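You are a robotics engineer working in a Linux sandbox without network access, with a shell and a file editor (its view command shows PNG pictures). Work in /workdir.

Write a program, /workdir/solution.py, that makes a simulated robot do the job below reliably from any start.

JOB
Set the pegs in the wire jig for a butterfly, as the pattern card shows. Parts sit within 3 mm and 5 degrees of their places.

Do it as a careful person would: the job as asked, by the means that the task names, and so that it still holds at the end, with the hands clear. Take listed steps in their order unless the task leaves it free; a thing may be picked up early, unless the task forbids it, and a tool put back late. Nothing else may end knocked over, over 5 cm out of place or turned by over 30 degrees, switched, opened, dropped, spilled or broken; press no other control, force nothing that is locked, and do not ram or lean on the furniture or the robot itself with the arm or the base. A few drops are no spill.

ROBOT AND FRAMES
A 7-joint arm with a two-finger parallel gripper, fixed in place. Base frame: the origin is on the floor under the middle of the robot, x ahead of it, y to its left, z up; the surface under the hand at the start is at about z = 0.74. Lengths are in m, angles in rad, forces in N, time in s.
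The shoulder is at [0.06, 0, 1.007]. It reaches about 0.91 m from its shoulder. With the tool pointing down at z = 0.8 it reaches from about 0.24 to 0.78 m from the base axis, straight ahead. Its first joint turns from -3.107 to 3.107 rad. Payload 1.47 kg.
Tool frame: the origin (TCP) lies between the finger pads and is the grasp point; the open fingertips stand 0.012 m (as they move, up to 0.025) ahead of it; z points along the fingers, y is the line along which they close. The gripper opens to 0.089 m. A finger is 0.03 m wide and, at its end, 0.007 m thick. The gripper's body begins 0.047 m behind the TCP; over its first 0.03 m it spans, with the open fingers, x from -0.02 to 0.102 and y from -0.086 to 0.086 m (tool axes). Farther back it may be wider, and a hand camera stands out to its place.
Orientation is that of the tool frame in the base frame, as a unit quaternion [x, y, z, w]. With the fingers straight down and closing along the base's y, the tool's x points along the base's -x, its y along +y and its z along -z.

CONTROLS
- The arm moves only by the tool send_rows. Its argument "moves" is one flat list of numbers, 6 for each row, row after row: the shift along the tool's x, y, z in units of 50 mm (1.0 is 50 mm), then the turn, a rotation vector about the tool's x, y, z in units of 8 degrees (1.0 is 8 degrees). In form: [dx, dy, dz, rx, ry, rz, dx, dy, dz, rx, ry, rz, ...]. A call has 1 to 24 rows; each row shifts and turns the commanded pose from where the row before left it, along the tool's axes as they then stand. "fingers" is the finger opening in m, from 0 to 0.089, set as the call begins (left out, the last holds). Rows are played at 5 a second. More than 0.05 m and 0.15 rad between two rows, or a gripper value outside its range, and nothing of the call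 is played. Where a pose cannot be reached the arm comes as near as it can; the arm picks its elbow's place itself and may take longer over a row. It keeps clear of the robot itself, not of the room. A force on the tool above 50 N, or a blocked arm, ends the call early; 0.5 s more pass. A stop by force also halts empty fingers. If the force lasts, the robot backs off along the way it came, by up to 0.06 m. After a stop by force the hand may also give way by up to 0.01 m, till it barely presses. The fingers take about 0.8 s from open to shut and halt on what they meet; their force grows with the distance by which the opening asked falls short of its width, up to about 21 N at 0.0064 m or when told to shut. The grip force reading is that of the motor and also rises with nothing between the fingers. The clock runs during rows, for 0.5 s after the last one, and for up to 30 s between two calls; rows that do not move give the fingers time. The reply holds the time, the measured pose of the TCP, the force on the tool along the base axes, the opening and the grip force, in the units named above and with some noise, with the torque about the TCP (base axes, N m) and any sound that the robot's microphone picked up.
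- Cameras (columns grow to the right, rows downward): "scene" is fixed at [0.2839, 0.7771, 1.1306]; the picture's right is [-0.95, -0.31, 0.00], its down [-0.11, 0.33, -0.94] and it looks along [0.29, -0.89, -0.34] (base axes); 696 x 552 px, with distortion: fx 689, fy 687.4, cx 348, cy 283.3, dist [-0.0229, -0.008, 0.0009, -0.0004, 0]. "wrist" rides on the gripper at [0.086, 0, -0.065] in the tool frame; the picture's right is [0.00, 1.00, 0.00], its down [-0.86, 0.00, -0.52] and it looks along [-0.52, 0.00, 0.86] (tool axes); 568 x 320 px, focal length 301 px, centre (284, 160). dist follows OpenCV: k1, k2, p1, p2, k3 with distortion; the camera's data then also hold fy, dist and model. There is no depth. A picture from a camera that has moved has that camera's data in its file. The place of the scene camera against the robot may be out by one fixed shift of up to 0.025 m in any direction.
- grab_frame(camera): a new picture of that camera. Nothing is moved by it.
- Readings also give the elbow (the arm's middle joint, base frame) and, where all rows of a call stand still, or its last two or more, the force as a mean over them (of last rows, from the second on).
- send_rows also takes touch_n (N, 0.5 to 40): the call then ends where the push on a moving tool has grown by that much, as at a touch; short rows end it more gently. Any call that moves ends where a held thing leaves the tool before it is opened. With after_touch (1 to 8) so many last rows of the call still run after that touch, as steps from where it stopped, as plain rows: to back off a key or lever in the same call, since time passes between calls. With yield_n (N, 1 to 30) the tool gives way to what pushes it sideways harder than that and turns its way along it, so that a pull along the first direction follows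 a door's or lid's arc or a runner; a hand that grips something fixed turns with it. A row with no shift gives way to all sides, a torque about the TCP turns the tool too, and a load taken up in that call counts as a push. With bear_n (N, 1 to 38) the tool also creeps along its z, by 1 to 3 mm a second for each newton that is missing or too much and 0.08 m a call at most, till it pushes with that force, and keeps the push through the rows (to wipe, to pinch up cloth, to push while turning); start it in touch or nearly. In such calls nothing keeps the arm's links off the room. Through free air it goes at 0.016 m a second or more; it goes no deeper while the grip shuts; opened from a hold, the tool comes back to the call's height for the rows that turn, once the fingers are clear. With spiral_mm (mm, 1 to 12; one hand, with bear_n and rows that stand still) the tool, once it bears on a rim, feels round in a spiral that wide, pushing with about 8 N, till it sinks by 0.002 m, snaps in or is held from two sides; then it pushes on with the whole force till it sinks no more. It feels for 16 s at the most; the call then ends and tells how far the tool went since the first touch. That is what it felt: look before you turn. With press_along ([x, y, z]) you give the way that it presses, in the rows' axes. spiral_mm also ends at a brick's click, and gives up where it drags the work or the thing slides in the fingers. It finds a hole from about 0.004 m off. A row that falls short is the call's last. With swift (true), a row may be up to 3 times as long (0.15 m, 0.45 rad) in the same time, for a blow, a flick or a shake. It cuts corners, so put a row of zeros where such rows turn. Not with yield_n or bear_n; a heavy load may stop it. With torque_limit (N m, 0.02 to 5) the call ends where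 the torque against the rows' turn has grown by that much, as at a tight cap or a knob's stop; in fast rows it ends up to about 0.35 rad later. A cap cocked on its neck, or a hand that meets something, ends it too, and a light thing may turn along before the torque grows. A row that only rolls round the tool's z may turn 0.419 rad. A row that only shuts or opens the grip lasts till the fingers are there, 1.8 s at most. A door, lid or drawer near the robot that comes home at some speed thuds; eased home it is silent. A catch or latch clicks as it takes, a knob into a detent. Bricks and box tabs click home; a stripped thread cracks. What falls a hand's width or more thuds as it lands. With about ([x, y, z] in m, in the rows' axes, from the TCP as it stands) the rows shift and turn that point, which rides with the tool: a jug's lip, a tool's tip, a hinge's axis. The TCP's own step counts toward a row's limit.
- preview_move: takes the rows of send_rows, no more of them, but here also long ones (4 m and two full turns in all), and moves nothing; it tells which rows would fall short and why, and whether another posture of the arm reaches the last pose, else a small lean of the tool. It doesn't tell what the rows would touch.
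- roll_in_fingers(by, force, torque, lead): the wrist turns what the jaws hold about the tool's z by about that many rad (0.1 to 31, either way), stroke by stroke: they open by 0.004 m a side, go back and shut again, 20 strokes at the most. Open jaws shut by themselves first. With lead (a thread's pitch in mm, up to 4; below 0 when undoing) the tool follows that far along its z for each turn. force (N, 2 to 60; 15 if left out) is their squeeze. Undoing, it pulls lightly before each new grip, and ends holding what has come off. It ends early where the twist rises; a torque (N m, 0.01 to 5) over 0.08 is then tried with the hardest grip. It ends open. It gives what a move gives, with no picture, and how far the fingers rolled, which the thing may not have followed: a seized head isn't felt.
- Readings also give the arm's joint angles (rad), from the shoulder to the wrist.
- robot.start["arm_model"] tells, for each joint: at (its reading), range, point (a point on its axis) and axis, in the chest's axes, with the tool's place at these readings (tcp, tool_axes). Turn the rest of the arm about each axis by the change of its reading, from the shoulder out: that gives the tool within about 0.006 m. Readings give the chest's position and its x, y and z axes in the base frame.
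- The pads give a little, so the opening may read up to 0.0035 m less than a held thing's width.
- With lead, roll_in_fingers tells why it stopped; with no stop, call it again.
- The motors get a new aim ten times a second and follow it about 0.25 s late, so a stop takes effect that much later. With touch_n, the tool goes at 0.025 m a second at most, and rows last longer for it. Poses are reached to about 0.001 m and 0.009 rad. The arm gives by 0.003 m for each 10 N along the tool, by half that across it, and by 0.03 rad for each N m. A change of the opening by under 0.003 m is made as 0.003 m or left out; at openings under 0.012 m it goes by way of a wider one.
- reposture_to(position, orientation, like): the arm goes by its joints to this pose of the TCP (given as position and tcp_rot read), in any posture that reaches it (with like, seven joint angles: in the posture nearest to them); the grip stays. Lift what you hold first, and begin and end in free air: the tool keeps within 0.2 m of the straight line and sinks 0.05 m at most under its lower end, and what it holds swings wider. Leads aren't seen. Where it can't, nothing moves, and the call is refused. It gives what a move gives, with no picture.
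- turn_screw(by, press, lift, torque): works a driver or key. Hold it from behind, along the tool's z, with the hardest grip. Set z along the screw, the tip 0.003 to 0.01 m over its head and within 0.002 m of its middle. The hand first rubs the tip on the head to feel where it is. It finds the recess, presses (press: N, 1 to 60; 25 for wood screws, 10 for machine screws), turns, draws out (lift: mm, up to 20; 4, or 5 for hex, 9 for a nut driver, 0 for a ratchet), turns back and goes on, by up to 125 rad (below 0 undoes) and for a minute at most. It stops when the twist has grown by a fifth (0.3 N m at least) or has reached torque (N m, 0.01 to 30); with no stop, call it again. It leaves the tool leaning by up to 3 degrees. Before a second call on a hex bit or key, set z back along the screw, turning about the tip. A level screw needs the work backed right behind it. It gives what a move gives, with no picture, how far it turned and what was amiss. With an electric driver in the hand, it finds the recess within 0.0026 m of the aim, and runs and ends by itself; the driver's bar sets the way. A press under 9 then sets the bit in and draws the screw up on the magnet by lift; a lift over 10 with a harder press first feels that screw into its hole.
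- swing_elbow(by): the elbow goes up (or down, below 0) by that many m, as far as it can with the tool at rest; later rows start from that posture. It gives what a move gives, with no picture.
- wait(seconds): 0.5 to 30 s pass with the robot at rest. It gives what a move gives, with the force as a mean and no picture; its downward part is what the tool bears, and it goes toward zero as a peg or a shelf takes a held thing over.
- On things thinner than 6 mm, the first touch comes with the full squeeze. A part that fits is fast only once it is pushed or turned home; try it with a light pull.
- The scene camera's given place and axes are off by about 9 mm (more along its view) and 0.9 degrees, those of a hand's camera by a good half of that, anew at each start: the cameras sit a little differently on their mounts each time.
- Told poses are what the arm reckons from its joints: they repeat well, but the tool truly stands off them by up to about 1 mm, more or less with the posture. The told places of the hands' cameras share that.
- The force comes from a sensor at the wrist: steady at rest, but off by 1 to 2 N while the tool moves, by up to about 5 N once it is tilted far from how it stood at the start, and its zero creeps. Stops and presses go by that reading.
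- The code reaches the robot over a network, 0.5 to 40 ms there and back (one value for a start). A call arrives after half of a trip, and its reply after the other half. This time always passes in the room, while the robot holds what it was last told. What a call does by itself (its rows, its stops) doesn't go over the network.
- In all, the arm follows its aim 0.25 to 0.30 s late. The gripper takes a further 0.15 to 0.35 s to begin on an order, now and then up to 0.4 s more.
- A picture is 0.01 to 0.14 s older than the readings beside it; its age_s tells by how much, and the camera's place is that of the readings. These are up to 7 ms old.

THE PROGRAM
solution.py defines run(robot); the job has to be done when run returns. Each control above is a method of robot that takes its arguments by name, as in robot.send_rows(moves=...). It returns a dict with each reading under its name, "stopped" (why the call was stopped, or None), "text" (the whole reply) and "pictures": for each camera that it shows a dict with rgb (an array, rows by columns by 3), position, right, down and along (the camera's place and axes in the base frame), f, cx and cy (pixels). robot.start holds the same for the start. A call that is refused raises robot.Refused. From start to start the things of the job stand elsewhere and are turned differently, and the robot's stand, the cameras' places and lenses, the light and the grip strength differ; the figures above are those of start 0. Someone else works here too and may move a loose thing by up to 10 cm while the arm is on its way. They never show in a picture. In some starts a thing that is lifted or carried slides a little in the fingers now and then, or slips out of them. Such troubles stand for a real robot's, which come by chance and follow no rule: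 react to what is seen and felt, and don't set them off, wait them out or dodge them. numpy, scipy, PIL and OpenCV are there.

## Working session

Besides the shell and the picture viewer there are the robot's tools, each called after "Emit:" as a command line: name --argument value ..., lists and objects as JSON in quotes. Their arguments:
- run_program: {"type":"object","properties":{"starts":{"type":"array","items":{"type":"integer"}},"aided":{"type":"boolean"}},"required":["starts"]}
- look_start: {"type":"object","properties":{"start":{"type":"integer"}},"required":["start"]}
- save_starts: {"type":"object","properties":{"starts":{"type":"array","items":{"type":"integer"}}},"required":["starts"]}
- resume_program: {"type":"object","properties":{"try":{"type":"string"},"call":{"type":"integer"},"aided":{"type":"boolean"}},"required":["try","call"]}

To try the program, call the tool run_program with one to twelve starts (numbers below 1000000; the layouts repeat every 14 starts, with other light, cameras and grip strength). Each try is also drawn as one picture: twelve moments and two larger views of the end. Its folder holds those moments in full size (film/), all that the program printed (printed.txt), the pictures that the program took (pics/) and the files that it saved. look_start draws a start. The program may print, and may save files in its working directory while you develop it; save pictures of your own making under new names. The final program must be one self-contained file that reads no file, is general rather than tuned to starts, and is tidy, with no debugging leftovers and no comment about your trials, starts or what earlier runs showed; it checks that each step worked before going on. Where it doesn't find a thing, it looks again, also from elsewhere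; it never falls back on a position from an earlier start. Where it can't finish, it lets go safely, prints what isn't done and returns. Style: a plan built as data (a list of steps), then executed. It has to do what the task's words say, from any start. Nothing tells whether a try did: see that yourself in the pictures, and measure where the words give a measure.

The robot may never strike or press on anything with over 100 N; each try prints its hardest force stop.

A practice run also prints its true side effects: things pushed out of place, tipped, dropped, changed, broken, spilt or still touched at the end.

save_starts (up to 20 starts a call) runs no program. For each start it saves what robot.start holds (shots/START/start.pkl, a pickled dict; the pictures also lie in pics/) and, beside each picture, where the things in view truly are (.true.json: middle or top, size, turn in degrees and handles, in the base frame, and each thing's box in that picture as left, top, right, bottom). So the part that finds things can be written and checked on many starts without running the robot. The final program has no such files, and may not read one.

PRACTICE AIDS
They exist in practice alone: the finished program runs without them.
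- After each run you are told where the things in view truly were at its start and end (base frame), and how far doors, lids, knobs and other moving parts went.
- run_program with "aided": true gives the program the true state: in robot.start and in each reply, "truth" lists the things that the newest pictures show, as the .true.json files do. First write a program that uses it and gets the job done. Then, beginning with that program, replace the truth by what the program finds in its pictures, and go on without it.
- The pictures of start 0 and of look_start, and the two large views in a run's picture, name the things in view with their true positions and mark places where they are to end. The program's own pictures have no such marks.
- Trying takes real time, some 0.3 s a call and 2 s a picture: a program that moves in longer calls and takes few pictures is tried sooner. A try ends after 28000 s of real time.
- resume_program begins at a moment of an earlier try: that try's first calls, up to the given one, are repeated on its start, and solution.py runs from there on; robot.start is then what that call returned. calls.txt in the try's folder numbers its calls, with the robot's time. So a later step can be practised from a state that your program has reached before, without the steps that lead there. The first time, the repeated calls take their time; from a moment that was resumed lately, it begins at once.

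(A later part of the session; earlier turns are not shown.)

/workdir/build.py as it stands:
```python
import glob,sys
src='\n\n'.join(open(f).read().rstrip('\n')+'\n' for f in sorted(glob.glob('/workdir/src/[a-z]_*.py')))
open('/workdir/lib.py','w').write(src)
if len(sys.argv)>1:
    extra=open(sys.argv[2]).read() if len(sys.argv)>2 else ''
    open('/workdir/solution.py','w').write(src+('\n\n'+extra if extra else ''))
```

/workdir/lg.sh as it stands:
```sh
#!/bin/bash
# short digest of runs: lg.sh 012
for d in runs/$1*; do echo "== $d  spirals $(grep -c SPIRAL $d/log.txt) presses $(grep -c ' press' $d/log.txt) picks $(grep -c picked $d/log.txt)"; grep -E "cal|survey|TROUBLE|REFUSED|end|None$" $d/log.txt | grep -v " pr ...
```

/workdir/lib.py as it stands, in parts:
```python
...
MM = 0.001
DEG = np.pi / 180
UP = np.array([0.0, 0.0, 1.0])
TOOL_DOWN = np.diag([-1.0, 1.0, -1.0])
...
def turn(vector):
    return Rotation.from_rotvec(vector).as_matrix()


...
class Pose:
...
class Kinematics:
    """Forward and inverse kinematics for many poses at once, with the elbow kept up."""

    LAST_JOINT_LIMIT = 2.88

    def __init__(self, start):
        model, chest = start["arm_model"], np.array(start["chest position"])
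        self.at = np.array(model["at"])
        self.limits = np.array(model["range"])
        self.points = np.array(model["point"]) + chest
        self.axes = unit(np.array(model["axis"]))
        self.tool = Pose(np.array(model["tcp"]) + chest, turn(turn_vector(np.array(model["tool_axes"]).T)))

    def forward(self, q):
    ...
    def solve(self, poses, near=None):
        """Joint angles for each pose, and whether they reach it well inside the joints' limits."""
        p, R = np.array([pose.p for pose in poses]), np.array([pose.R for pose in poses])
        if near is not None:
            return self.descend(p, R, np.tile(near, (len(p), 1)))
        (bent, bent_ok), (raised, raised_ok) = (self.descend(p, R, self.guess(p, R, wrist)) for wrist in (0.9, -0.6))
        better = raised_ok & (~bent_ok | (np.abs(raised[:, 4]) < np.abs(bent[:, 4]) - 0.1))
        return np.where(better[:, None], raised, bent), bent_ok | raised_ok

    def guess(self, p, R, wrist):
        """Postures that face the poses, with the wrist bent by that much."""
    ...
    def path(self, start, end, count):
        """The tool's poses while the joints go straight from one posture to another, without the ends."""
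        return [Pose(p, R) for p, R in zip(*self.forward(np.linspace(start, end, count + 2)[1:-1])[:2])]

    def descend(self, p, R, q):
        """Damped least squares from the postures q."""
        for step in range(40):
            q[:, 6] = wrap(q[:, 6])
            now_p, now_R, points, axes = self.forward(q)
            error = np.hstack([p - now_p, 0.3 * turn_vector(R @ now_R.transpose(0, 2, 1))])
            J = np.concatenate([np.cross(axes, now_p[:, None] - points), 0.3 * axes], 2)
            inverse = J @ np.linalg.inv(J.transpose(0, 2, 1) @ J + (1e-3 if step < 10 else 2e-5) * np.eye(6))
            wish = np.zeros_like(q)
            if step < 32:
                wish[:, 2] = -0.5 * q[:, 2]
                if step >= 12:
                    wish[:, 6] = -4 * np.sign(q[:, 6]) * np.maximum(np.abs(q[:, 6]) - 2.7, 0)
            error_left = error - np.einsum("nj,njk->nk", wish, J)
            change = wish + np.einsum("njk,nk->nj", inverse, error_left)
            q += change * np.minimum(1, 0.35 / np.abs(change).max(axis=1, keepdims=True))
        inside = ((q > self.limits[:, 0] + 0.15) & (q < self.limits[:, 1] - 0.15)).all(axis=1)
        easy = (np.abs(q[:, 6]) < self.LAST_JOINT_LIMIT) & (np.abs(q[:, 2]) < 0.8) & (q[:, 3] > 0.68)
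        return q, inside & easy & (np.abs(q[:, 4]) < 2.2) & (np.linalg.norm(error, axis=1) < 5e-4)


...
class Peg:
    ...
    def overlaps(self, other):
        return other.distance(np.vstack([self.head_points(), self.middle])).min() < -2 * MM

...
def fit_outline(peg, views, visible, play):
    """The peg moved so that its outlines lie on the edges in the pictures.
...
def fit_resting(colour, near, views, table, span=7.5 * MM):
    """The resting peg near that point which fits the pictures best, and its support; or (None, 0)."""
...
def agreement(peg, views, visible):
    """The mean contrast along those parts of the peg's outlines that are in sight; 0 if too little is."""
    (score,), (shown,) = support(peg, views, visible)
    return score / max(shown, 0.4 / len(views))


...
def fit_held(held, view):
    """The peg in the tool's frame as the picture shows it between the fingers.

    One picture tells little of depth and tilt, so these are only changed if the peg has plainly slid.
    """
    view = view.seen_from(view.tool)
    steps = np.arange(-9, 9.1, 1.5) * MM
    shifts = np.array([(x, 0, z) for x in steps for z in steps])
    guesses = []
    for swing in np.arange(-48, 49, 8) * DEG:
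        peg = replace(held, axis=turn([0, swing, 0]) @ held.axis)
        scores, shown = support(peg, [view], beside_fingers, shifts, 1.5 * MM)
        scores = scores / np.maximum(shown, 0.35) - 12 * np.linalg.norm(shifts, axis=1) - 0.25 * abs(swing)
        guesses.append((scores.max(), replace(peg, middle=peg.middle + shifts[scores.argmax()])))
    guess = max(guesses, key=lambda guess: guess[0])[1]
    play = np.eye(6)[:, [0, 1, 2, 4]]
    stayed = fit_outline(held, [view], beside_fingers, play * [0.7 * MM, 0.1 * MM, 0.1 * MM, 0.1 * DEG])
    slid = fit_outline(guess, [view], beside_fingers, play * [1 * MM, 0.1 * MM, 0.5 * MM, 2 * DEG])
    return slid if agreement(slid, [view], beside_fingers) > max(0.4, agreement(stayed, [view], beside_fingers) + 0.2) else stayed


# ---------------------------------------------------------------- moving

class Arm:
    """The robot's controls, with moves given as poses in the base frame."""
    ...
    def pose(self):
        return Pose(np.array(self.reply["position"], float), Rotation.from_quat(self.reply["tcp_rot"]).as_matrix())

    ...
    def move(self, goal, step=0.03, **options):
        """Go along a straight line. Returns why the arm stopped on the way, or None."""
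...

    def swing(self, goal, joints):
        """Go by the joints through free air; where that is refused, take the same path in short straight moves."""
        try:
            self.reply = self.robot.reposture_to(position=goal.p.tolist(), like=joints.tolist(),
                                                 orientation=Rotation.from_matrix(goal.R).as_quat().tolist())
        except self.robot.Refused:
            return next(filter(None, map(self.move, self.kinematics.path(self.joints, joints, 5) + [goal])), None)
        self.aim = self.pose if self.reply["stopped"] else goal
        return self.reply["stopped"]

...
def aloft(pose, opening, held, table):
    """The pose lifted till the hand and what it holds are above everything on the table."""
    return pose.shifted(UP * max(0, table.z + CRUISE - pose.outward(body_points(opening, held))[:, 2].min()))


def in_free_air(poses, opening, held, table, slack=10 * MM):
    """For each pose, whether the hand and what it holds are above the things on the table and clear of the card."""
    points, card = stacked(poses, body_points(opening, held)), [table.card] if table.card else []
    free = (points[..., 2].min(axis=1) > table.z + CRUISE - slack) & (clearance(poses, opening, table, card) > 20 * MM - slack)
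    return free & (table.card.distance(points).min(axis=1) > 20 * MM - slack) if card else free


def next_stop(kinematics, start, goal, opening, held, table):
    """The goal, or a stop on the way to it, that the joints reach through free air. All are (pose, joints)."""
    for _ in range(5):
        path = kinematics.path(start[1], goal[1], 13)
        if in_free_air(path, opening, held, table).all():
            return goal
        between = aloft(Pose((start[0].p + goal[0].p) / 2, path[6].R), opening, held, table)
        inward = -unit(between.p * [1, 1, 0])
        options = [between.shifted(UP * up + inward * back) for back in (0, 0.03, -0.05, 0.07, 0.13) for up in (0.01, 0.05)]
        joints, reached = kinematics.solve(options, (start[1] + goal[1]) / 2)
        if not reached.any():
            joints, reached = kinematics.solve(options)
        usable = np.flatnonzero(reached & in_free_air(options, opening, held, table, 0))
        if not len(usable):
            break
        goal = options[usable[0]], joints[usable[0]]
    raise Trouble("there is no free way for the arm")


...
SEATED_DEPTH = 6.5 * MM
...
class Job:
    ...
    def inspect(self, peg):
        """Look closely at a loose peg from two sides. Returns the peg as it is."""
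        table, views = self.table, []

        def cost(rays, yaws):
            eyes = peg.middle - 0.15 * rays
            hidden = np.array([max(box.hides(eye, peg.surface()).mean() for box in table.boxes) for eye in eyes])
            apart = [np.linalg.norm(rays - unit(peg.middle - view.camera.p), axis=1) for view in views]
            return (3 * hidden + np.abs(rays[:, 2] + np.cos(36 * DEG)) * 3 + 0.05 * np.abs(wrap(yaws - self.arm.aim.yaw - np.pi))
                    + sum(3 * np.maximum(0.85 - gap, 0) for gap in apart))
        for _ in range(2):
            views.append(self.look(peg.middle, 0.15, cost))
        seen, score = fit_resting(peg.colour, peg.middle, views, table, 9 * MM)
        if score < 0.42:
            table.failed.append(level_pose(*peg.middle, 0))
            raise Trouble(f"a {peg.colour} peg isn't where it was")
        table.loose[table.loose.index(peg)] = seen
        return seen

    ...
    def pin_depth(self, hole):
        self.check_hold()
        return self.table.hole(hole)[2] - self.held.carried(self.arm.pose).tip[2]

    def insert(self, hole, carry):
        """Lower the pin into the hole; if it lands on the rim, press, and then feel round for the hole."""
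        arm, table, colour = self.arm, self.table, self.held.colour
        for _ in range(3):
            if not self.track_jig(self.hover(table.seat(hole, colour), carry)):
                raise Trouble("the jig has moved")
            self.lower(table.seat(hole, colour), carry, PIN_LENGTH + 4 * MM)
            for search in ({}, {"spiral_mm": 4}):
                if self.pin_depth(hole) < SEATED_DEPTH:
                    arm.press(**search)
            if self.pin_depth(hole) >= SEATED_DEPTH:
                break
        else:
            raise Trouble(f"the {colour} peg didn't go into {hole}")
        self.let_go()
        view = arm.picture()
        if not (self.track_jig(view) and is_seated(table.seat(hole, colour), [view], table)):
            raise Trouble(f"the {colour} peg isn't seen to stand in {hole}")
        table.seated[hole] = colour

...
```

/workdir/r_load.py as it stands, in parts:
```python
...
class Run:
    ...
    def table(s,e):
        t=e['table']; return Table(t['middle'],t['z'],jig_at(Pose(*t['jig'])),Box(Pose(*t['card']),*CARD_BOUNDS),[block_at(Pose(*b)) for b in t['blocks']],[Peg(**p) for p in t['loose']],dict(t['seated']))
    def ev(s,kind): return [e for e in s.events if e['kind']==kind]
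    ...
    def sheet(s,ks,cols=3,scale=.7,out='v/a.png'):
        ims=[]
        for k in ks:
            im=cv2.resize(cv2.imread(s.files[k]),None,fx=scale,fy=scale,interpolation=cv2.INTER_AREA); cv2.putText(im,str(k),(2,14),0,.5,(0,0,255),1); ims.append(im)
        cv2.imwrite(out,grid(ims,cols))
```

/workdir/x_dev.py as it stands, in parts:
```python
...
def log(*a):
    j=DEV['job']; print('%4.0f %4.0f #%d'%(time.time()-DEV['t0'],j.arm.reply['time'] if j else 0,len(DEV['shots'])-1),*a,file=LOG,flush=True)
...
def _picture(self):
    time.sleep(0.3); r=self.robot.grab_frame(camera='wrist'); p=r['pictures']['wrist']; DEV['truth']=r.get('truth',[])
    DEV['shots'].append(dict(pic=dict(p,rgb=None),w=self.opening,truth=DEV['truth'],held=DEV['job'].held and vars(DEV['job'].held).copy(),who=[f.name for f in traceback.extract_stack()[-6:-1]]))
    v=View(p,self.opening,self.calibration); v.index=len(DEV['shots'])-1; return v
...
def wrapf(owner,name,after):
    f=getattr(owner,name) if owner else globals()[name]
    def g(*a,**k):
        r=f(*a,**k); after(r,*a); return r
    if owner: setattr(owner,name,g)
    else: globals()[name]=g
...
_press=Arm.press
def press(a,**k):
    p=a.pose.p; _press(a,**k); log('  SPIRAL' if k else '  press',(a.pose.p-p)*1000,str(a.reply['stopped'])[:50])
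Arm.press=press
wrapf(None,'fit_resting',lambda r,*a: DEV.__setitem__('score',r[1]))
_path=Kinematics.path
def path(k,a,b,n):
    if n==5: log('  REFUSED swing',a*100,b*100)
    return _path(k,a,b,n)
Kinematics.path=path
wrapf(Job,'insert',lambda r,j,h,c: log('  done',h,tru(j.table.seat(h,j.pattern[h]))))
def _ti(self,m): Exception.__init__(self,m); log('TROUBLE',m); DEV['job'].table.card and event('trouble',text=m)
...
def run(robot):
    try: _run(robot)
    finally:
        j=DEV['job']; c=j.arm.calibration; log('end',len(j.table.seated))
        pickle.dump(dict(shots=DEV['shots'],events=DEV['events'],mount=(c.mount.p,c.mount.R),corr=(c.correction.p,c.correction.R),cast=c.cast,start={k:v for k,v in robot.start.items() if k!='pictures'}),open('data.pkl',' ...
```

```bash
cd /workdir && sed -n '/#98 inspect/,/#120 TROUBLE/p' runs/012_start5/log.txt | cut -c10-150; grep -B3 "black peg has moved" runs/012_start12/log.txt | cut -c10-150; cat > /tmp/a.py <<'E'
import sys; sys.path.insert(0,'/workdir')
from r_load import *
r=Run('012_start5')
for k in (98,99,100,113): print(k,[(t['centre'],t['tilt']) for t in r.shots[k]['truth'] if t['name'].startswith('red') and t['centre'][1]>.15])
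r.sheet([98,99,116,117,118,119],3,.75)
r=Run('012_start12')
for k in (85,86,90,100): print(k,[(t['centre'],t['tilt']) for t in r.shots[k]['truth'] if t['name'].startswith('black') and t['centre'][2]<.75])
E
python3 /tmp/a.py
```

```text
 #98 inspect red [497. 327. 746.] t90 moved [ 0.4 -0.2 -0.5] err [-1.2  0.1 -1.9] tilt 90/90 s0.97
 #98   plan c5.2 x-6.0 y0.0 z25.5 g30.0 -> red [470.  65. 765.] t0 lean 60>30
 #99 TROUBLE the red peg has moved
 #113 survey seated 11 blocks 2 loose 3 blu179 red90 red89
 #115 inspect red [453. 416. 746.] t90 moved [-0.1  0.4 -0.9] err [-1.6  0.4 -2.1] tilt 90/90 s0.97
 #115   plan c4.4 x4.0 y0.0 z23.5 g-60.0 -> red [387. 321. 758.] t0 lean 30>60
 #116   picked x4.4 y0.0 z23.4 g-60.0 w 0.0156
 #117   held x6.0 y0.1 z25.2 g-44.9 s0.92 err [-5.1  2.2 -0.5] tilt 15/0 | before err [-1.9  0.3 -1.1] tilt 0/0
 #117   lowered [ 0.2 -0.3  0.6] [-1.2  0.5  0.8] True
 #119 inspect red [374. 326. 758.] t0 moved [-12.9   5.1  -1.1] err [ 1.  -1.3  4.7] tilt 0/90 s0.57
 #119   plan c0.3 x0.0 y0.0 z22.5 g0.0 -> red [469.  63. 766.] t0 lean 0>0
 #120 TROUBLE the red peg has moved
 #83   done H5 err [ 0.1 -0.4 -0.7] tilt 0/0
 #85 inspect black [ 639. -309.  745.] t90 moved [-0.2 -0.2  0.5] err [ 0.5  0.  -0.2] tilt 90/90 s0.91
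 #85   plan c0.9 x0.0 y0.0 z21.4 g-90.0 -> black [ 488. -200.  745.] t90 lean 0>0
 #86 TROUBLE the black peg has moved
98 [([0.503, 0.326, 0.748], 90), ([0.513, 0.199, 0.748], 90)]
99 [([0.459, 0.414, 0.748], 90), ([0.513, 0.199, 0.748], 90)]
100 [([0.459, 0.414, 0.748], 90), ([0.513, 0.199, 0.748], 90)]
113 [([0.459, 0.414, 0.748], 90), ([0.513, 0.199, 0.748], 90)]
85 [([0.639, -0.304, 0.745], 90)]
86 [([0.609, -0.375, 0.746], 90)]
90 [([0.609, -0.375, 0.746], 90)]
100 [([0.609, -0.375, 0.746], 90)]
```

View /workdir/v/a.png

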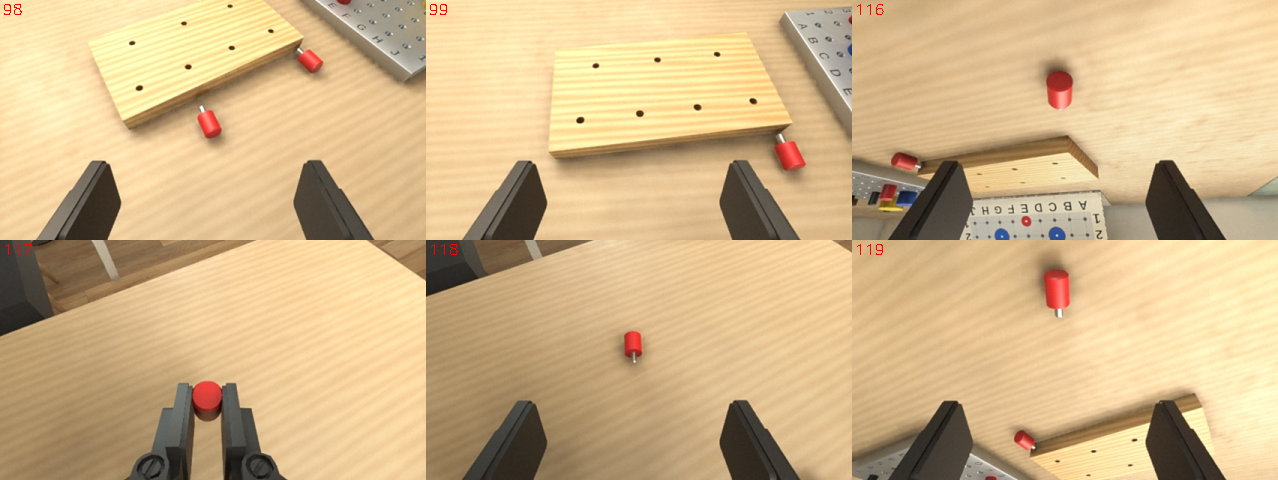

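```bash
cd /workdir && cat > ed.py <<'E'
def sub(f,a,b,n=1):
    s=open(f).read(); assert s.count(a)>=1,(f,a); assert n==0 or s.count(a)==n,(f,a,s.count(a)); open(f,'w').write(s.replace(a,b))
def cut(f,a,b,new):
    s=open(f).read(); i=s.index(a); k=s.index(b,i) if b else len(s); open(f,'w').write(s[:i]+new+s[k:])
A,B,C,D,E,F,G=['/workdir/src/'+n+'.py' for n in 'a_base b_view c_things d_find e_arm f_plan g_job'.split()]; X='/workdir/x_dev.py'
E
python3 - <<'EOF'
from ed import *
cut(E,'    def swing(','    def press(','''    def swing(self, goal, joints, splits=4):
        """Go by the joints through free air; a swing that is refused is tried in two halves."""
        try:
            self.reply = self.robot.reposture_to(position=goal.p.tolist(), like=joints.tolist(),
                                                 orientation=Rotation.from_matrix(goal.R).as_quat().tolist())
        except self.robot.Refused:
            if not splits:
                return self.move(goal)
            halfway = self.kinematics.path(self.joints, joints, 1)[0], (self.joints + joints) / 2
            return self.swing(*halfway, splits - 1) or self.swing(goal, joints, splits - 1)
        self.aim = self.pose if self.reply["stopped"] else goal
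        return self.reply["stopped"]

''')
cut(E,'    def press(',None,'''    def press(self, rows, **options):
        """Press gently straight down for so many rows."""
        self.reply = self.robot.send_rows(moves=[0.0] * 6 * rows, bear_n=4, press_along=(-self.aim.R[2]).tolist(), **options)
        self.aim = Pose(self.pose.p, self.aim.R)
''')
sub(G,'''            for search in ({}, {"spiral_mm": 4}):
                if self.pin_depth(hole) < SEATED_DEPTH:
                    arm.press(**search)
''','''            if self.pin_depth(hole) < SEATED_DEPTH:
                arm.press(12)
            if self.pin_depth(hole) < SEATED_DEPTH:
                arm.press(2, spiral_mm=4)
''')
sub(A,'''            return self.descend(p, R, np.tile(near, (len(p), 1)))
        (bent, bent_ok), (raised, raised_ok) = (self.descend(p, R, self.guess(p, R, wrist)) for wrist in (0.9, -0.6))
''','''            return self.descend(p, R, np.tile(near, (len(p), 1)))
        (bent, bent_ok), (raised, raised_ok) = (self.descend(p, R, self.guess(p, R, wrist)) for wrist in (0.9, -0.6))
        bent_ok, raised_ok = bent_ok & self.easy(bent), raised_ok & self.easy(raised)
''')
sub(A,'''        """Joint angles for each pose, and whether they reach it well inside the joints' limits."""''','''        """Joint angles for each pose, near the given ones or else in an easy posture, and whether they reach it."""''')
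cut(A,'        easy = (np.abs(q[:, 6])',None,'''        return q, inside & (np.linalg.norm(error, axis=1) < 5e-4)

    @staticmethod
    def easy(q):
        """Whether postures keep the elbow up and bent, and the wrist well away from its limits."""
        return (np.abs(q[:, 2]) < 0.8) & (q[:, 3] > 0.68) & (np.abs(q[:, 4]) < 2.2) & (np.abs(q[:, 6]) < 2.88)
''')
sub(A,'''    LAST_JOINT_LIMIT = 2.88

''','')
sub(F,'''        if not reached.any():
            joints, reached = kinematics.solve(options)
''','')
cut(D,'    play = np.eye(6)[:, [0, 1, 2, 4]]',None,'''    play = np.eye(6)[:, [0, 1, 2, 4]]
    stayed = fit_outline(held, [view], beside_fingers, play * [1.5 * MM, 0.6 * MM, 0.1 * MM, 0.1 * DEG])
    slid = fit_outline(guess, [view], beside_fingers, play * [1 * MM, 0.6 * MM, 0.5 * MM, 2 * DEG])
    if agreement(slid, [view], beside_fingers) > max(0.4, agreement(stayed, [view], beside_fingers) + 0.2):
        return slid
    change = stayed.middle - held.middle
    return replace(held, middle=held.middle + change * [abs(change[0]) > 3 * MM, 1, 0])
''')
sub(D,"One picture tells little of depth and tilt, so these are only changed if the peg has plainly slid.","One picture tells little of the place along the pads, so that is only changed if the peg has plainly slid.")
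sub(G,'''        seen, score = fit_resting(peg.colour, peg.middle, views, table, 9 * MM)
''','''        seen, score = fit_resting(peg.colour, peg.middle, views, table)
        if score < 0.8:
            wider = fit_resting(peg.colour, peg.middle, views, table, 24 * MM)
            if wider[1] > score + 0.05 and not any(wider[0].overlaps(other) for other in table.pegs if other is not peg):
                seen, score = wider
''')
sub(X,"def press(a,**k):\n    p=a.pose.p; _press(a,**k)","def press(a,n,**k):\n    p=a.pose.p; _press(a,n,**k)")
sub(X,"    if n==5: log('  REFUSED swing',a*100,b*100)","    if n==1: DEV['refused']=DEV.get('refused',0)+1")
sub(X,"log('end',len(j.table.seated))","log('end',len(j.table.seated),'refused',DEV.get('refused',0))")
sub(X,"w=self.opening,","w=self.opening,q=self.joints,")
sub(X,"wrapf(None,'fit_resting',lambda r,*a: DEV.__setitem__('score',r[1]))","wrapf(None,'fit_resting',lambda r,*a: DEV.__setitem__('score',r[1]))\n_mv=Arm.move\ndef move(a,g,*r,**k):\n    s=_mv(a,g,*r,**k)\n    if s and 'touch_n' not in k: log('  STOPPED',s[:110])\n    return s\nArm.move=move")
EOF
sed -i 's/REFUSED|end|None\$/STOPPED| end |None$/' lg.sh
cat > t_way.py <<'E'
from r_load import *
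r=Run('012_start5'); K=Kinematics(r.d['start']); tb=r.table(r.ev('survey')[0]); rng=np.random.default_rng(0)
def rnd():
    while True:
        g=aloft(Pose(np.array([rng.uniform(.35,.72),rng.uniform(-.42,.42),.7]),turn(UP*rng.uniform(-3.14,3.14))@turn([0,-rng.choice([0,0,15,30,45,60])*DEG,0])@turn(UP*rng.choice([0,np.pi]))@TOOL_DOWN),.089,None,tb)
        q,ok=K.solve([g])
        if ok[0] and in_free_air([g],.089,None,tb,5*MM)[0]: return g,q[0]
res=Counter()
for i in range(150):
    s,g=rnd(),rnd(); n=0; a=s
    try:
        while s is not g and n<10: s=next_stop(K,s,g,.089,None,tb); n+=1
        res[n]+=1
    except Trouble: res['fail']+=1; print(a[0].p,a[1],g[0].p,g[1],n)
print(res)
E
python3 t_way.py
```

```text
Counter({2: 70, 1: 68, 3: 9, 4: 2, 5: 1})
```

```bash
cd /workdir && python3 build.py x x_dev.py
```

```text
(no output)
```

Emit:
run_program --starts '[16,21,22,25]' --aided true

```text
start 16: the program ran to its end; ended at 732 s after 456 calls; force stops 0; side effects: none; picture: runs/017_start16/film.png
truly, at the start (base frame, m): wire jig middle [0.708, 0.03, 0.748], turned -90.0 degrees; yellow jig peg middle [0.612, 0.312, 0.755], turned -160.0 degrees; yellow jig peg middle [0.615, -0.275, 0.754], turned -129.0 degrees; blue jig peg middle [0.615, -0.174, 0.755], turned 86.0 degrees; blue jig peg middle [0.617, 0.364, 0.755], turned -81.0 degrees; red jig peg middle [0.636, 0.168, 0.755], turned 14.0 degrees; red jig peg middle [0.62, -0.34, 0.755], turned -122.0 degrees; red jig peg middle [0.774, 0.248, 0.748], turned -88.0 degrees; red jig peg middle [0.762, -0.235, 0.755], turned -108.0 degrees; black jig peg middle [0.62, 0.222, 0.755], turned 102.0 degrees; black jig peg middle [0.656, -0.347, 0.755], turned 128.0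 degrees; black jig peg middle [0.675, 0.178, 0.755], turned 44.0 degrees; black jig peg middle [0.759, -0.143, 0.755], turned -121.0 degrees; black jig peg middle [0.624, 0.266, 0.755], turned -146.0 degrees; black jig peg middle [0.647, -0.111, 0.755], turned 57.0 degrees; dark peg block middle [0.688, -0.23, 0.749], turned -90.0 degrees
truly, at the end (base frame, m): wire jig middle [0.708, 0.03, 0.748], turned -90.0 degrees; yellow jig peg middle [0.73, -0.036, 0.761], turned -179.0 degrees; yellow jig peg middle [0.73, 0.097, 0.761], turned -33.0 degrees; blue jig peg middle [0.664, 0.075, 0.761], turned 125.0 degrees; blue jig peg middle [0.664, -0.013, 0.761], turned -112.0 degrees; red jig peg middle [0.642, 0.03, 0.761], turned 10.0 degrees; red jig peg middle [0.686, -0.058, 0.761], turned -115.0 degrees; red jig peg middle [0.73, 0.031, 0.761], turned -147.0 degrees; red jig peg middle [0.686, 0.119, 0.761], turned -65.0 degrees; black jig peg middle [0.774, 0.119, 0.761], turned 1.0 degrees; black jig peg middle [0.774, -0.057, 0.761], turned 64.0 degrees; black jig peg middle [0.774, 0.008, 0.761], turned -5.0 degrees; black jig peg middle [0.774, 0.053, 0.761], turned -98.0 degrees; black jig peg middle [0.708, 0.009, 0.761], turned 171.0 degrees; black jig peg middle [0.708, 0.052, 0.761], turned 76.0 degrees; pattern card middle [0.952, 0.045, 0.873], turned -96.0 degrees
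Starting over: the yellow peg has moved.
All pegs stand in the jig as the card shows.

start 21: the program ran to its end; ended at 1734 s after 1008 calls; force stops 0; side effects: none; picture: runs/017_start21/film.png
truly, at the start (base frame, m): wire jig middle [0.658, -0.02, 0.748], turned -90.0 degrees; yellow jig peg middle [0.666, 0.24, 0.763], turned -90.0 degrees; yellow jig peg middle [0.707, -0.178, 0.754], turned 83.0 degrees; blue jig peg middle [0.666, -0.34, 0.763], turned -90.0 degrees; blue jig peg middle [0.758, 0.32, 0.755], turned -5.0 degrees; red jig peg middle [0.608, 0.315, 0.763], turned -90.0 degrees; red jig peg middle [0.711, -0.401, 0.755], turned -99.0 degrees; red jig peg middle [0.562, 0.215, 0.755], turned -70.0 degrees; red jig peg middle [0.715, -0.311, 0.755], turned 171.0 degrees; black jig peg middle [0.605, 0.36, 0.745], turned 172.0 degrees; black jig peg middle [0.564, -0.284, 0.755], turned 13.0 degrees; black jig peg middle [0.576, 0.337, 0.755], turned -5.0 degrees; black jig peg middle [0.563, -0.235, 0.755], turned 141.0 degrees; black jig peg middle [0.709, 0.269, 0.755], turned -4.0 degrees; black jig peg middle [0.712, -0.254, 0.755], turned -170.0 degrees; pale peg block middle [0.638, 0.24, 0.749], turned -90.0 degrees
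truly, at the end (base frame, m): wire jig middle [0.658, -0.02, 0.748], turned -90.0 degrees; yellow jig peg middle [0.68, 0.046, 0.761], turned -118.0 degrees; yellow jig peg middle [0.68, -0.086, 0.761], turned 98.0 degrees; blue jig peg middle [0.614, 0.024, 0.761], turned -72.0 degrees; blue jig peg middle [0.614, -0.064, 0.761], turned 50.0 degrees; red jig peg middle [0.636, -0.108, 0.761], turned -151.0 degrees; red jig peg middle [0.636, 0.068, 0.761], turned -95.0 degrees; red jig peg middle [0.592, -0.02, 0.761], turned -124.0 degrees; red jig peg middle [0.68, -0.02, 0.761], turned 173.0 degrees; black jig peg middle [0.724, -0.042, 0.761], turned 95.0 degrees; black jig peg middle [0.724, 0.068, 0.761], turned 53.0 degrees; black jig peg middle [0.657, 0.002, 0.761], turned -1.0 degrees; black jig peg middle [0.657, -0.042, 0.761], turned 176.0 degrees; black jig peg middle [0.723, 0.002, 0.761], turned -39.0 degrees; black jig peg middle [0.723, -0.109, 0.761], turned -22.0 degrees; pale peg block middle [0.637, 0.24, 0.749], turned -89.0 degrees
Starting over: the peg isn't between the fingers.
Starting over: the black peg isn't seen to stand in F7.
Starting over: the blue peg has moved.
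Starting over: the peg isn't between the fingers.
Starting over: the black peg isn't seen to stand in J7.
All pegs stand in the jig as the card shows.

start 22: the program ran to its end; ended at 1292 s after 734 calls; force stops 0; side effects: none; picture: runs/017_start22/film.png
truly, at the start (base frame, m): wire jig middle [0.708, 0.03, 0.748], turned -90.0 degrees; yellow jig peg middle [0.668, 0.177, 0.755], turned -151.0 degrees; yellow jig peg middle [0.617, -0.352, 0.755], turned 112.0 degrees; blue jig peg middle [0.613, -0.17, 0.755], turned -28.0 degrees; blue jig peg middle [0.713, 0.44, 0.755], turned 124.0 degrees; red jig peg middle [0.761, 0.175, 0.755], turned -32.0 degrees; red jig peg middle [0.612, -0.265, 0.755], turned 107.0 degrees; red jig peg middle [0.616, 0.224, 0.755], turned -93.0 degrees; red jig peg middle [0.618, -0.297, 0.755], turned 89.0 degrees; black jig peg middle [0.614, 0.406, 0.755], turned 152.0 degrees; black jig peg middle [0.746, -0.35, 0.755], turned 32.0 degrees; black jig peg middle [0.726, 0.18, 0.755], turned 172.0 degrees; black jig peg middle [0.664, -0.351, 0.755], turned -103.0 degrees; black jig peg middle [0.764, 0.22, 0.755], turned -17.0 degrees; black jig peg middle [0.724, -0.111, 0.755], turned 86.0 degrees; dark peg block middle [0.688, -0.23, 0.749], turned -90.0 degrees
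truly, at the end (base frame, m): wire jig middle [0.708, 0.03, 0.748], turned -90.0 degrees; yellow jig peg middle [0.73, 0.096, 0.761], turned -147.0 degrees; yellow jig peg middle [0.73, -0.036, 0.761], turned 126.0 degrees; blue jig peg middle [0.664, 0.074, 0.761], turned 3.0 degrees; blue jig peg middle [0.664, -0.014, 0.761], turned -157.0 degrees; red jig peg middle [0.686, 0.118, 0.761], turned -40.0 degrees; red jig peg middle [0.73, 0.03, 0.761], turned 169.0 degrees; red jig peg middle [0.642, 0.03, 0.761], turned -119.0 degrees; red jig peg middle [0.686, -0.058, 0.761], turned 100.0 degrees; black jig peg middle [0.774, 0.118, 0.761], turned 83.0 degrees; black jig peg middle [0.774, 0.052, 0.761], turned 67.0 degrees; black jig peg middle [0.774, -0.058, 0.761], turned -171.0 degrees; black jig peg middle [0.774, 0.008, 0.761], turned -135.0 degrees; black jig peg middle [0.708, 0.008, 0.761], turned -51.0 degrees; black jig peg middle [0.708, 0.052, 0.761], turned 111.0 degrees; pale peg block middle [0.688, 0.29, 0.749], turned -90.0 degrees
Starting over: the fingers met something on the way to the red peg.
Starting over: the fingers met something on the way to the red peg.
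Starting over: the fingers met something on the way to the red peg.
Starting over: the fingers met something on the way to the red peg.
All pegs stand in the jig as the card shows.

start 25: the program ran to its end; ended at 2833 s after 1612 calls; force stops 0; side effects: none; picture: runs/017_start25/film.png
truly, at the start (base frame, m): wire jig middle [0.597, 0.157, 0.748], turned -8.0 degrees; yellow jig peg middle [0.704, 0.349, 0.755], turned 40.0 degrees; yellow jig peg middle [0.587, -0.242, 0.755], turned -104.0 degrees; blue jig peg middle [0.713, -0.124, 0.755], turned 162.0 degrees; blue jig peg middle [0.528, 0.297, 0.755], turned 4.0 degrees; red jig peg middle [0.628, 0.511, 0.748], turned 179.0 degrees; red jig peg middle [0.564, -0.134, 0.755], turned -178.0 degrees; red jig peg middle [0.662, 0.51, 0.755], turned 72.0 degrees; red jig peg middle [0.666, -0.13, 0.763], turned -90.0 degrees; black jig peg middle [0.562, 0.471, 0.755], turned -87.0 degrees; black jig peg middle [0.582, -0.012, 0.755], turned -66.0 degrees; black jig peg middle [0.567, 0.41, 0.755], turned 12.0 degrees; black jig peg middle [0.715, -0.026, 0.745], turned 107.0 degrees; black jig peg middle [0.564, 0.377, 0.755], turned -100.0 degrees; black jig peg middle [0.568, -0.058, 0.745], turned -89.0 degrees; dark peg block middle [0.638, -0.13, 0.749], turned -90.0 degrees
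truly, at the end (base frame, m): wire jig middle [0.597, 0.157, 0.748], turned -8.0 degrees; yellow jig peg middle [0.428, 0.302, 0.754], turned 47.0 degrees; yellow jig peg middle [0.535, 0.189, 0.761], turned -57.0 degrees; blue jig peg middle [0.547, 0.12, 0.761], turned -148.0 degrees; blue jig peg middle [0.634, 0.108, 0.761], turned 42.0 degrees; red jig peg middle [0.6, 0.179, 0.761], turned 78.0 degrees; red jig peg middle [0.506, 0.148, 0.761], turned -114.0 degrees; red jig peg middle [0.588, 0.092, 0.761], turned 86.0 degrees; red jig peg middle [0.681, 0.123, 0.761], turned -55.0 degrees; black jig peg middle [0.52, 0.235, 0.761], turned -72.0 degrees; black jig peg middle [0.575, 0.16, 0.761], turned -64.0 degrees; black jig peg middle [0.584, 0.226, 0.761], turned -18.0 degrees; black jig peg middle [0.628, 0.219, 0.761], turned -65.0 degrees; black jig peg middle [0.619, 0.154, 0.761], turned -135.0 degrees; black jig peg middle [0.624, 0.259, 0.745], turned 113.0 degrees; pale peg block middle [0.637, 0.39, 0.749], turned -90.0 degrees
Starting over: the jig has moved.
Starting over: the arm was stopped on its way (the held thing left the tool; the commanded pose is now the measured one).
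Starting over: a blue peg isn't where it was.
Starting over: the arm was stopped on its way (the held thing left the tool; the commanded pose is now the measured one).
Starting over: a black peg isn't where it was.
Starting over: there is no way to bring the black peg to J7.
Starting over: there is no way to bring the black peg to J7.
Starting over: there is no way to bring the black peg to J7.
Starting over: there is no way to bring the black peg to J7.
Starting over: there is no way to bring the black peg to J7.
Starting over: there is no way to bring the black peg to J7.
Starting over: there is no way to bring the black peg to J7.
Starting over: there is no way to bring the black peg to J7.
Starting over: there is no way to bring the black peg to J7.
Starting over: there is no way to bring the black peg to J7.
Starting over: there is no way to bring the black peg to J7.
Not done: ['H5', 'J7']
```

```bash
cd /workdir; ./lg.sh 017
```

```text
== runs/017_start16  spirals 1 presses 5 picks 15
  21   30 #9 cal [5.6 0.9 2.6] [ 0.5  0.3 -0.4] cast [ 2.   1.  -3.1] jig [707.9  31.  755.9] [0.708, 0.03, 0.748]
  82   86 #23 survey seated 0 blocks 2 loose 14 yel29 yel0 blu0 blu0 red89 red0 red0 red0 bla0 bla0 bla0 bla0 bla0 bla0
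 183  255 #46 TROUBLE the yellow peg has moved
 231  306 #60 survey seated 4 blocks 2 loose 10 yel30 yel34 blu0 blu0 red89 red0 red0 bla0 bla0 bla0
 523  732 #118 survey seated 14 blocks 2 loose 0 
 523  732 #118 end 14 refused 2
== runs/017_start21  spirals 11 presses 14 picks 24
  19   26 #9 cal [-2.9 -1.8  2.8] [-0.4 -0.3  0.7] cast [ 0.5  1.8 -2.3] jig [657.3 -18.4 754.8] [0.658, -0.02, 0.748]
  67   81 #23 survey seated 0 blocks 2 loose 14 yel32 yel0 blu0 blu179 red0 red0 red0 red0 bla0 bla0 bla90 bla0 bla0 bla0
 197  283 #47   SPIRAL [-0.8 -1.2 -0.2] None
 218  316 #52   STOPPED stopped in row 3: the held thing left the tool; the commanded pose is now the measured one
 218  316 #52 TROUBLE the peg isn't between the fingers
 302  435 #82 survey seated 5 blocks 2 loose 9 yel33 blu0 blu179 red0 red0 red0 bla0 bla90 bla0
 624  830 #126 TROUBLE the black peg isn't seen to stand in F7
 715  939 #156 survey seated 11 blocks 2 loose 3 blu179 bla0 bla164
 730  965 #159 TROUBLE the blue peg has moved
 812 1075 #189 survey seated 11 blocks 2 loose 3 blu179 bla165 bla0
 927 1270 #211 TROUBLE the peg isn't between the fingers
1010 1378 #241 survey seated 13 blocks 2 loose 1 bla90
1088 1506 #254 TROUBLE the black peg isn't seen to stand in J7
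1166 1616 #284 survey seated 13 blocks 2 loose 1 bla89
1236 1709 #292   SPIRAL [-2.3 -1.6 -4.4] None
1250 1734 #297 survey seated 14 blocks 2 loose 0 
1250 1734 #297 end 14 refused 6
== runs/017_start22  spirals 5 presses 10 picks 15
  21   30 #9 cal [ 5.  -0.8 -6.6] [-0.1 -0.  -0.5] cast [ 1.3  1.9 -3.2] jig [708.2  29.4 755.2] [0.708, 0.03, 0.748]
  82   84 #23 survey seated 0 blocks 2 loose 14 yel35 yel0 blu0 blu179 red0 red0 red0 red0 bla0 bla0 bla0 bla0 bla0 bla0
 324  482 #76 TROUBLE the fingers met something on the way to the red peg
 426  600 #106 survey seated 10 blocks 2 loose 4 blu179 red0 red0 red0
 445  633 #109 TROUBLE the fingers met something on the way to the red peg
 562  750 #139 survey seated 10 blocks 2 loose 4 blu179 red0 red0 red0
 673  906 #156 TROUBLE the fingers met something on the way to the red peg
 775 1020 #186 survey seated 12 blocks 2 loose 2 red0 red0
 792 1058 #189 TROUBLE the fingers met something on the way to the red peg
 884 1176 #219 survey seated 12 blocks 2 loose 2 red0 red0
 954 1292 #233 survey seated 14 blocks 2 loose 0 
 954 1292 #233 end 14 refused 2
== runs/017_start25  spirals 1 presses 9 picks 21
  22   31 #9 cal [ 2.7 -3.4  5.1] [ 0.7  0.2 -0.6] cast [ 5.5  0.6 -6. ] jig [597.5 157.5 755.5] [0.597, 0.157, 0.748]
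  73   78 #23 survey seated 0 blocks 2 loose 14 yel37 yel34 blu179 blu0 red0 red89 red0 red0 bla0 bla0 bla90 bla0 bla0 bla89
 298  436 #72 TROUBLE the jig has moved
 397  557 #102 survey seated 9 blocks 2 loose 4 blu179 red89 bla89 bla89
 605  806 #127 TROUBLE the arm was stopped on its way (the held thing left the tool; the commanded pose is now the measured one)
 704  915 #157 survey seated 11 blocks 2 loose 2 blu179 bla90
 741  978 #163 TROUBLE a blue peg isn't where it was
 829 1084 #193 survey seated 11 blocks 2 loose 2 blu89 bla90
 846 1121 #196 TROUBLE the arm was stopped on its way (the held thing left the tool; the commanded pose is now the measured one)
 928 1228 #226 survey seated 11 blocks 2 loose 2 blu179 bla90
1018 1369 #241 TROUBLE a black peg isn't where it was
1106 1473 #271 survey seated 12 blocks 2 loose 1 bla90
1120 1497 #273   plan None
1120 1497 #273 TROUBLE there is no way to bring the black peg to J7
1206 1608 #303 survey seated 12 blocks 2 loose 1 bla89
1219 1630 #305   plan None
1219 1630 #305 TROUBLE there is no way to bring the black peg to J7
1302 1740 #335 survey seated 12 blocks 2 loose 1 bla90
1316 1762 #337   plan None
1316 1762 #337 TROUBLE there is no way to bring the black peg to J7
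1400 1871 #367 survey seated 12 blocks 2 loose 1 bla90
1414 1892 #369   plan None
1414 1892 #369 TROUBLE there is no way to bring the black peg to J7
1501 2004 #399 survey seated 12 blocks 2 loose 1 bla89
1514 2027 #401   plan None
1514 2027 #401 TROUBLE there is no way to bring the black peg to J7
1596 2135 #431 survey seated 12 blocks 2 loose 1 bla90
1610 2155 #433   plan None
1610 2155 #433 TROUBLE there is no way to bring the black peg to J7
1696 2263 #463 survey seated 12 blocks 2 loose 1 bla90
1711 2285 #465   plan None
1711 2285 #465 TROUBLE there is no way to bring the black peg to J7
1801 2397 #495 survey seated 12 blocks 2 loose 1 bla90
1817 2421 #497   plan None
1817 2421 #497 TROUBLE there is no way to bring the black peg to J7
1906 2533 #527 survey seated 12 blocks 2 loose 1 bla90
1920 2558 #529   plan None
1920 2558 #529 TROUBLE there is no way to bring the black peg to J7
2006 2669 #559 survey seated 12 blocks 2 loose 1 bla89
2020 2692 #561   plan None
2020 2692 #561 TROUBLE there is no way to bring the black peg to J7
2108 2805 #591 survey seated 12 blocks 2 loose 1 bla90
2121 2826 #593   plan None
2121 2826 #593 TROUBLE there is no way to bring the black peg to J7
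2124 2833 #593 end 12 refused 9
```

```bash
cd /workdir && L=runs/017_start25/log.txt; for k in 72 127 163 196 241; do grep -B7 "#$k TROUBLE" $L | cut -c11-140 | grep -v "survey\|TROUBLE the arm\|done" | tail -7; echo; done; cat > /tmp/a.py <<'E'
import sys; sys.path.insert(0,'/workdir')
from r_load import *
r=Run('017_start25')
r.sheet([70,71,72,127,128,161,162,163,196,239,240,272],4,.58)
E
python3 /tmp/a.py
```

```text
#67   press [ 0.3  0.2 -0.1] None
#67   SPIRAL [-2.7  0.2 -9.9] stopped in row 2: it sank and bears again, or is h
#70 inspect yellow [708. 349. 759.] t35 moved [-0.2 -0.3  0.1] err [ 0.7  0.4 -0.3] tilt 35/40 s0.96
#70   plan c2.9 x-10.0 y0.0 z21.8 g-45.0 -> yellow [666. 170. 768.] t0 lean 10>45
#71   picked x-9.8 y0.0 z22.0 g-45.0 w 0.0352
#72   held x-9.8 y0.3 z22.0 g-45.0 s0.62 err [ 3.1 -0.1  0.8] tilt 0/5 | before err [3.1 0.2 0.8] tilt 0/5
#72 TROUBLE the jig has moved

#123   held x0.3 y0.2 z22.2 g0.0 s0.76 err [ 0.3  1.8 -0.3] tilt 0/0 | before err [ 0.   1.7 -0.3] tilt 0/0
#123   lowered [ 0.1 -0.3  9.2] [ 0.  -0.6  0.1] True
#123   press [-0.2  0.2 -8.4] None
#126 inspect black [564. -57. 745.] t90 moved [0.5 0.3 0.2] err [ 1.7  0.6 -0. ] tilt 90/90 s0.89
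#126   plan c6.5 x-8.0 y0.0 z26.4 g30.0 -> black [694. 210. 768.] t0 lean 60>30
#127   picked x-8.6 y0.0 z26.2 g30.0 w 0.0108

#159 inspect blue [529. 297. 751.] t180 moved [-0.   0.3  0.5] err [1.1 0.4 1. ] tilt 180/180 s0.95
#159   plan c3.2 x-4.0 y0.0 z23.4 g120.0 -> blue [427. 297. 752.] t90 lean 60>30
#160   picked x-3.9 y0.0 z23.6 g120.0 w 0.0248
#161   held x-3.9 y0.2 z23.6 g120.0 s0.79 err [ 1.3  1.4 -1.4] tilt 90/90 | before err [ 1.1  1.5 -1.4] tilt 90/90
#161   lowered [ 0.1 -0.2 34.2] [ 0.6  0.3 -0.3] True
#163 TROUBLE a blue peg isn't where it was

#161   held x-3.9 y0.2 z23.6 g120.0 s0.79 err [ 1.3  1.4 -1.4] tilt 90/90 | before err [ 1.1  1.5 -1.4] tilt 90/90
#161   lowered [ 0.1 -0.2 34.2] [ 0.6  0.3 -0.3] True
#163 TROUBLE a blue peg isn't where it was
#195 inspect blue [456. 364. 752.] t90 moved [-0.3  0.2  0. ] err [ 0.7  0.9 -0.6] tilt 90/90 s0.93
#195   plan c0.0 x0.0 y0.0 z18.4 g-90.0 -> blue [387. 297. 752.] t90 lean 0>0
#196   picked x-0.0 y0.0 z18.0 g-90.0 w 0.0244

#234   press [ 0.1  0.1 -8.4] None
#237 inspect black [677. 213. 761.] t90 moved [-0.3  0.2 -0.2] err [ 1.2  0.6 -1.1] tilt 90/90 s0.86
#237   plan c4.2 x0.0 y5.0 z20.9 g0.0 -> black [427. 297. 745.] t90 lean 0>0
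#238   picked x-0.1 y5.0 z20.9 g0.0 w 0.03
#239   held x-0.1 y4.8 z20.9 g0.0 s0.81 err [ 1.   0.7 -1.4] tilt 90/91 | before err [ 1.   0.6 -1.4] tilt 90/91
#239   lowered [-0.1  0.  33.2] [ 0.5  0.4 -0.4] True
#241 TROUBLE a black peg isn't where it was
```

View /workdir/v/a.png

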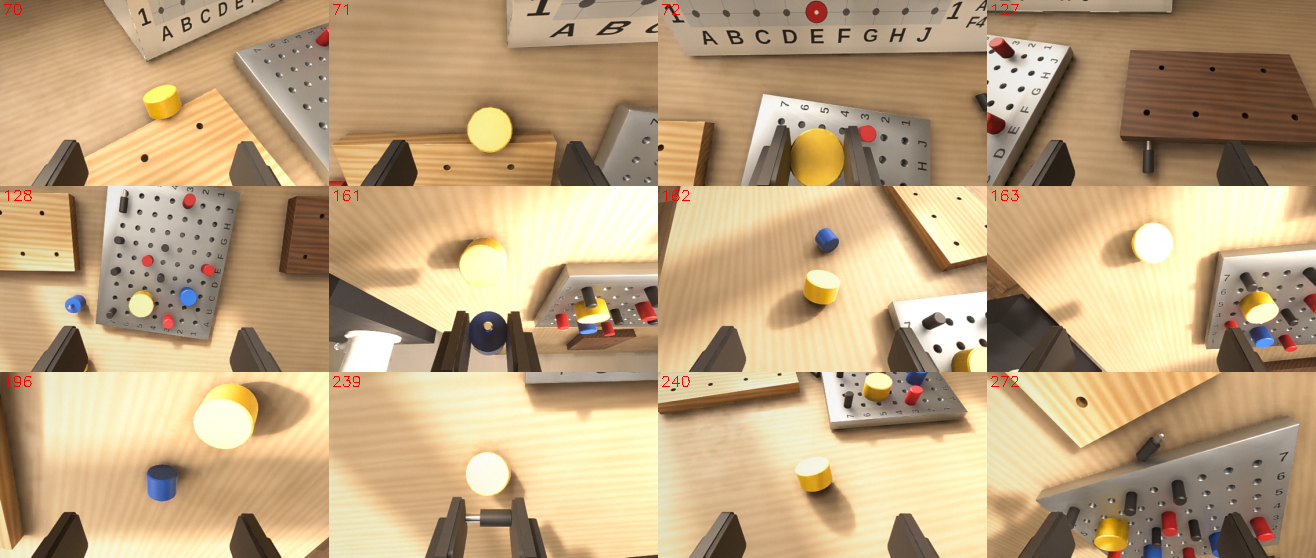

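```bash
cd /workdir && L=runs/017_start21/log.txt; for k in 47 ; do grep "#$k \|#46 " $L | cut -c11-140; done; echo; for k in 52 126 211 254; do grep -B12 "#$k TROUBLE" $L | cut -c11-140 | grep -v "survey\|done" | tac | awk '{print} /inspect/{exit}' | tac; echo; done;  L=runs/017_start22/log.txt; grep -B2 TROUBLE $L | grep -v TROUBLE| cut -c11-140; cat > /tmp/a.py <<'E'
import sys; sys.path.insert(0,'/workdir')
from r_load import *
r=Run('017_start21')
r.sheet([123,124,125,126,210,211,252,253,254],3,.58,'v/b.png')
r=Run('017_start22')
r.sheet([76,109,156],3,.58,'v/c.png')
cv2.imwrite('v/a.png',np.vstack([cv2.imread('v/b.png'),cv2.imread('v/c.png')]))
E
python3 /tmp/a.py
```

```text
#46   picked x4.0 y0.0 z22.3 g0.0 w 0.0161
#47   held x4.0 y0.6 z22.3 g0.0 s0.70 err [-0.5  0.3 -0.9] tilt 0/0 | before err [-0.   0.7 -0.9] tilt 0/0
#47   lowered [-0.  -0.2  7.1] [0.  0.7 0.2] True
#47   press [0.2 0.  0. ] None
#47   SPIRAL [-0.8 -1.2 -0.2] None

#51 inspect black [ 711. -253.  758.] t0 moved [-0.2 -0.8 -0.2] err [-0.9  0.9 -1.5] tilt 0/0 s0.90
#51   plan c0.5 x4.0 y0.0 z22.4 g0.0 -> black [723.   3. 767.] t0 lean 0>0
#52   STOPPED stopped in row 3: the held thing left the tool; the commanded pose is now the measured one
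#52 TROUBLE the peg isn't between the fingers

#122 inspect black [446. 193. 759.] t0 moved [-1.2  1.4 -0.2] err [-1.9  1.1 -1.2] tilt 0/0 s0.94
#122   plan c0.3 x0.0 y0.0 z22.4 g0.0 -> black [724. -40. 767.] t0 lean 0>0
#123   picked x-0.1 y0.0 z21.9 g0.0 w 0.0108
#124   held x2.7 y0.6 z23.6 g-28.0 s0.89 err [ 0.2  1.1 -2.4] tilt 28/0 | before err [ 0.2  1.9 -1.4] tilt 0/0
#124   lowered [-0.4 -0.5  7.9] [0.2 0.3 0.4] True
#124   press [ 0.4 -0.1  0. ] None
#124   SPIRAL [-3.7  2.  -4.5] stopped in row 2: it sank and bears again, or is h
#125   held x2.7 y0.7 z23.6 g-28.0 s0.88 err [ 0.8  0.5 -1.8] tilt 0/28 | before err [ 0.8  0.5 -1.8] tilt 0/28
#125   lowered [0.  0.3 7.9] [0.2 0.2 0.8] True
#125   press [ 0.2 -0.2 -0.3] None
#125   SPIRAL [-2.9  0.9 -4.8] stopped in row 2: it sank and bears again, or is h
#126 TROUBLE the black peg isn't seen to stand in F7

#209 inspect black [ 712. -251.  758.] t0 moved [-0.3  0.3 -1. ] err [-0.7  2.1 -2.2] tilt 0/0 s0.87
#209   plan c0.5 x0.0 y0.0 z22.4 g0.0 -> black [ 724. -105.  767.] t0 lean 0>0
#210   picked x-0.1 y0.0 z22.3 g0.0 w 0.0108
#211   held x-0.1 y0.7 z22.3 g0.0 s0.61 err [-0.7  1.5 -2.2] tilt 0/0 | before err [-0.7  2.2 -2.2] tilt 0/0
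#211 TROUBLE the peg isn't between the fingers

#251 inspect black [446. -17. 759.] t0 moved [-1.1  1.1  0. ] err [-1.   1.7 -1.2] tilt 0/0 s0.95
#251   plan c0.4 x0.0 y0.0 z22.4 g0.0 -> black [ 724. -107.  767.] t0 lean 0>0
#252   picked x-0.1 y0.0 z21.9 g0.0 w 0.0108
#253   held x-2.6 y0.6 z28.2 g-26.8 s0.76 err [-3.6  3.3 -7.5] tilt 27/0 | before err [ 0.7  1.5 -1.8] tilt 0/0
#253   lowered [0.5 0.5 2.1] [-0.2  1.1  0.2] True
#254 TROUBLE the black peg isn't seen to stand in J7

#75 inspect red [ 618. -297.  760.] t0 moved [ 0.7 -0.2  0.4] err [ 0.3 -0.4 -0.1] tilt 0/0 s0.94
#75   plan c1.4 x4.0 y0.0 z22.5 g0.0 -> red [687. 117. 767.] t0 lean 0>0

#108 inspect red [ 612. -265.  760.] t0 moved [0.9 0.3 0.3] err [ 0.4 -0.1  0. ] tilt 0/0 s0.96
#108   plan c1.0 x0.0 y0.0 z22.5 g0.0 -> red [687. 117. 767.] t0 lean 0>0

#155 inspect red [ 618. -298.  760.] t0 moved [ 0.4 -0.  -0.1] err [ 0.2  0.2 -0.3] tilt 0/0 s0.98
#155   plan c1.6 x-8.0 y0.0 z21.5 g-15.0 -> red [686. -58. 767.] t0 lean 15>15

#188 inspect red [ 613. -265.  760.] t0 moved [1.1 0.1 0.5] err [0.5 0.  0.2] tilt 0/0 s0.97
#188   plan c0.8 x0.0 y0.0 z22.5 g0.0 -> red [686. -59. 767.] t0 lean 0>0
```

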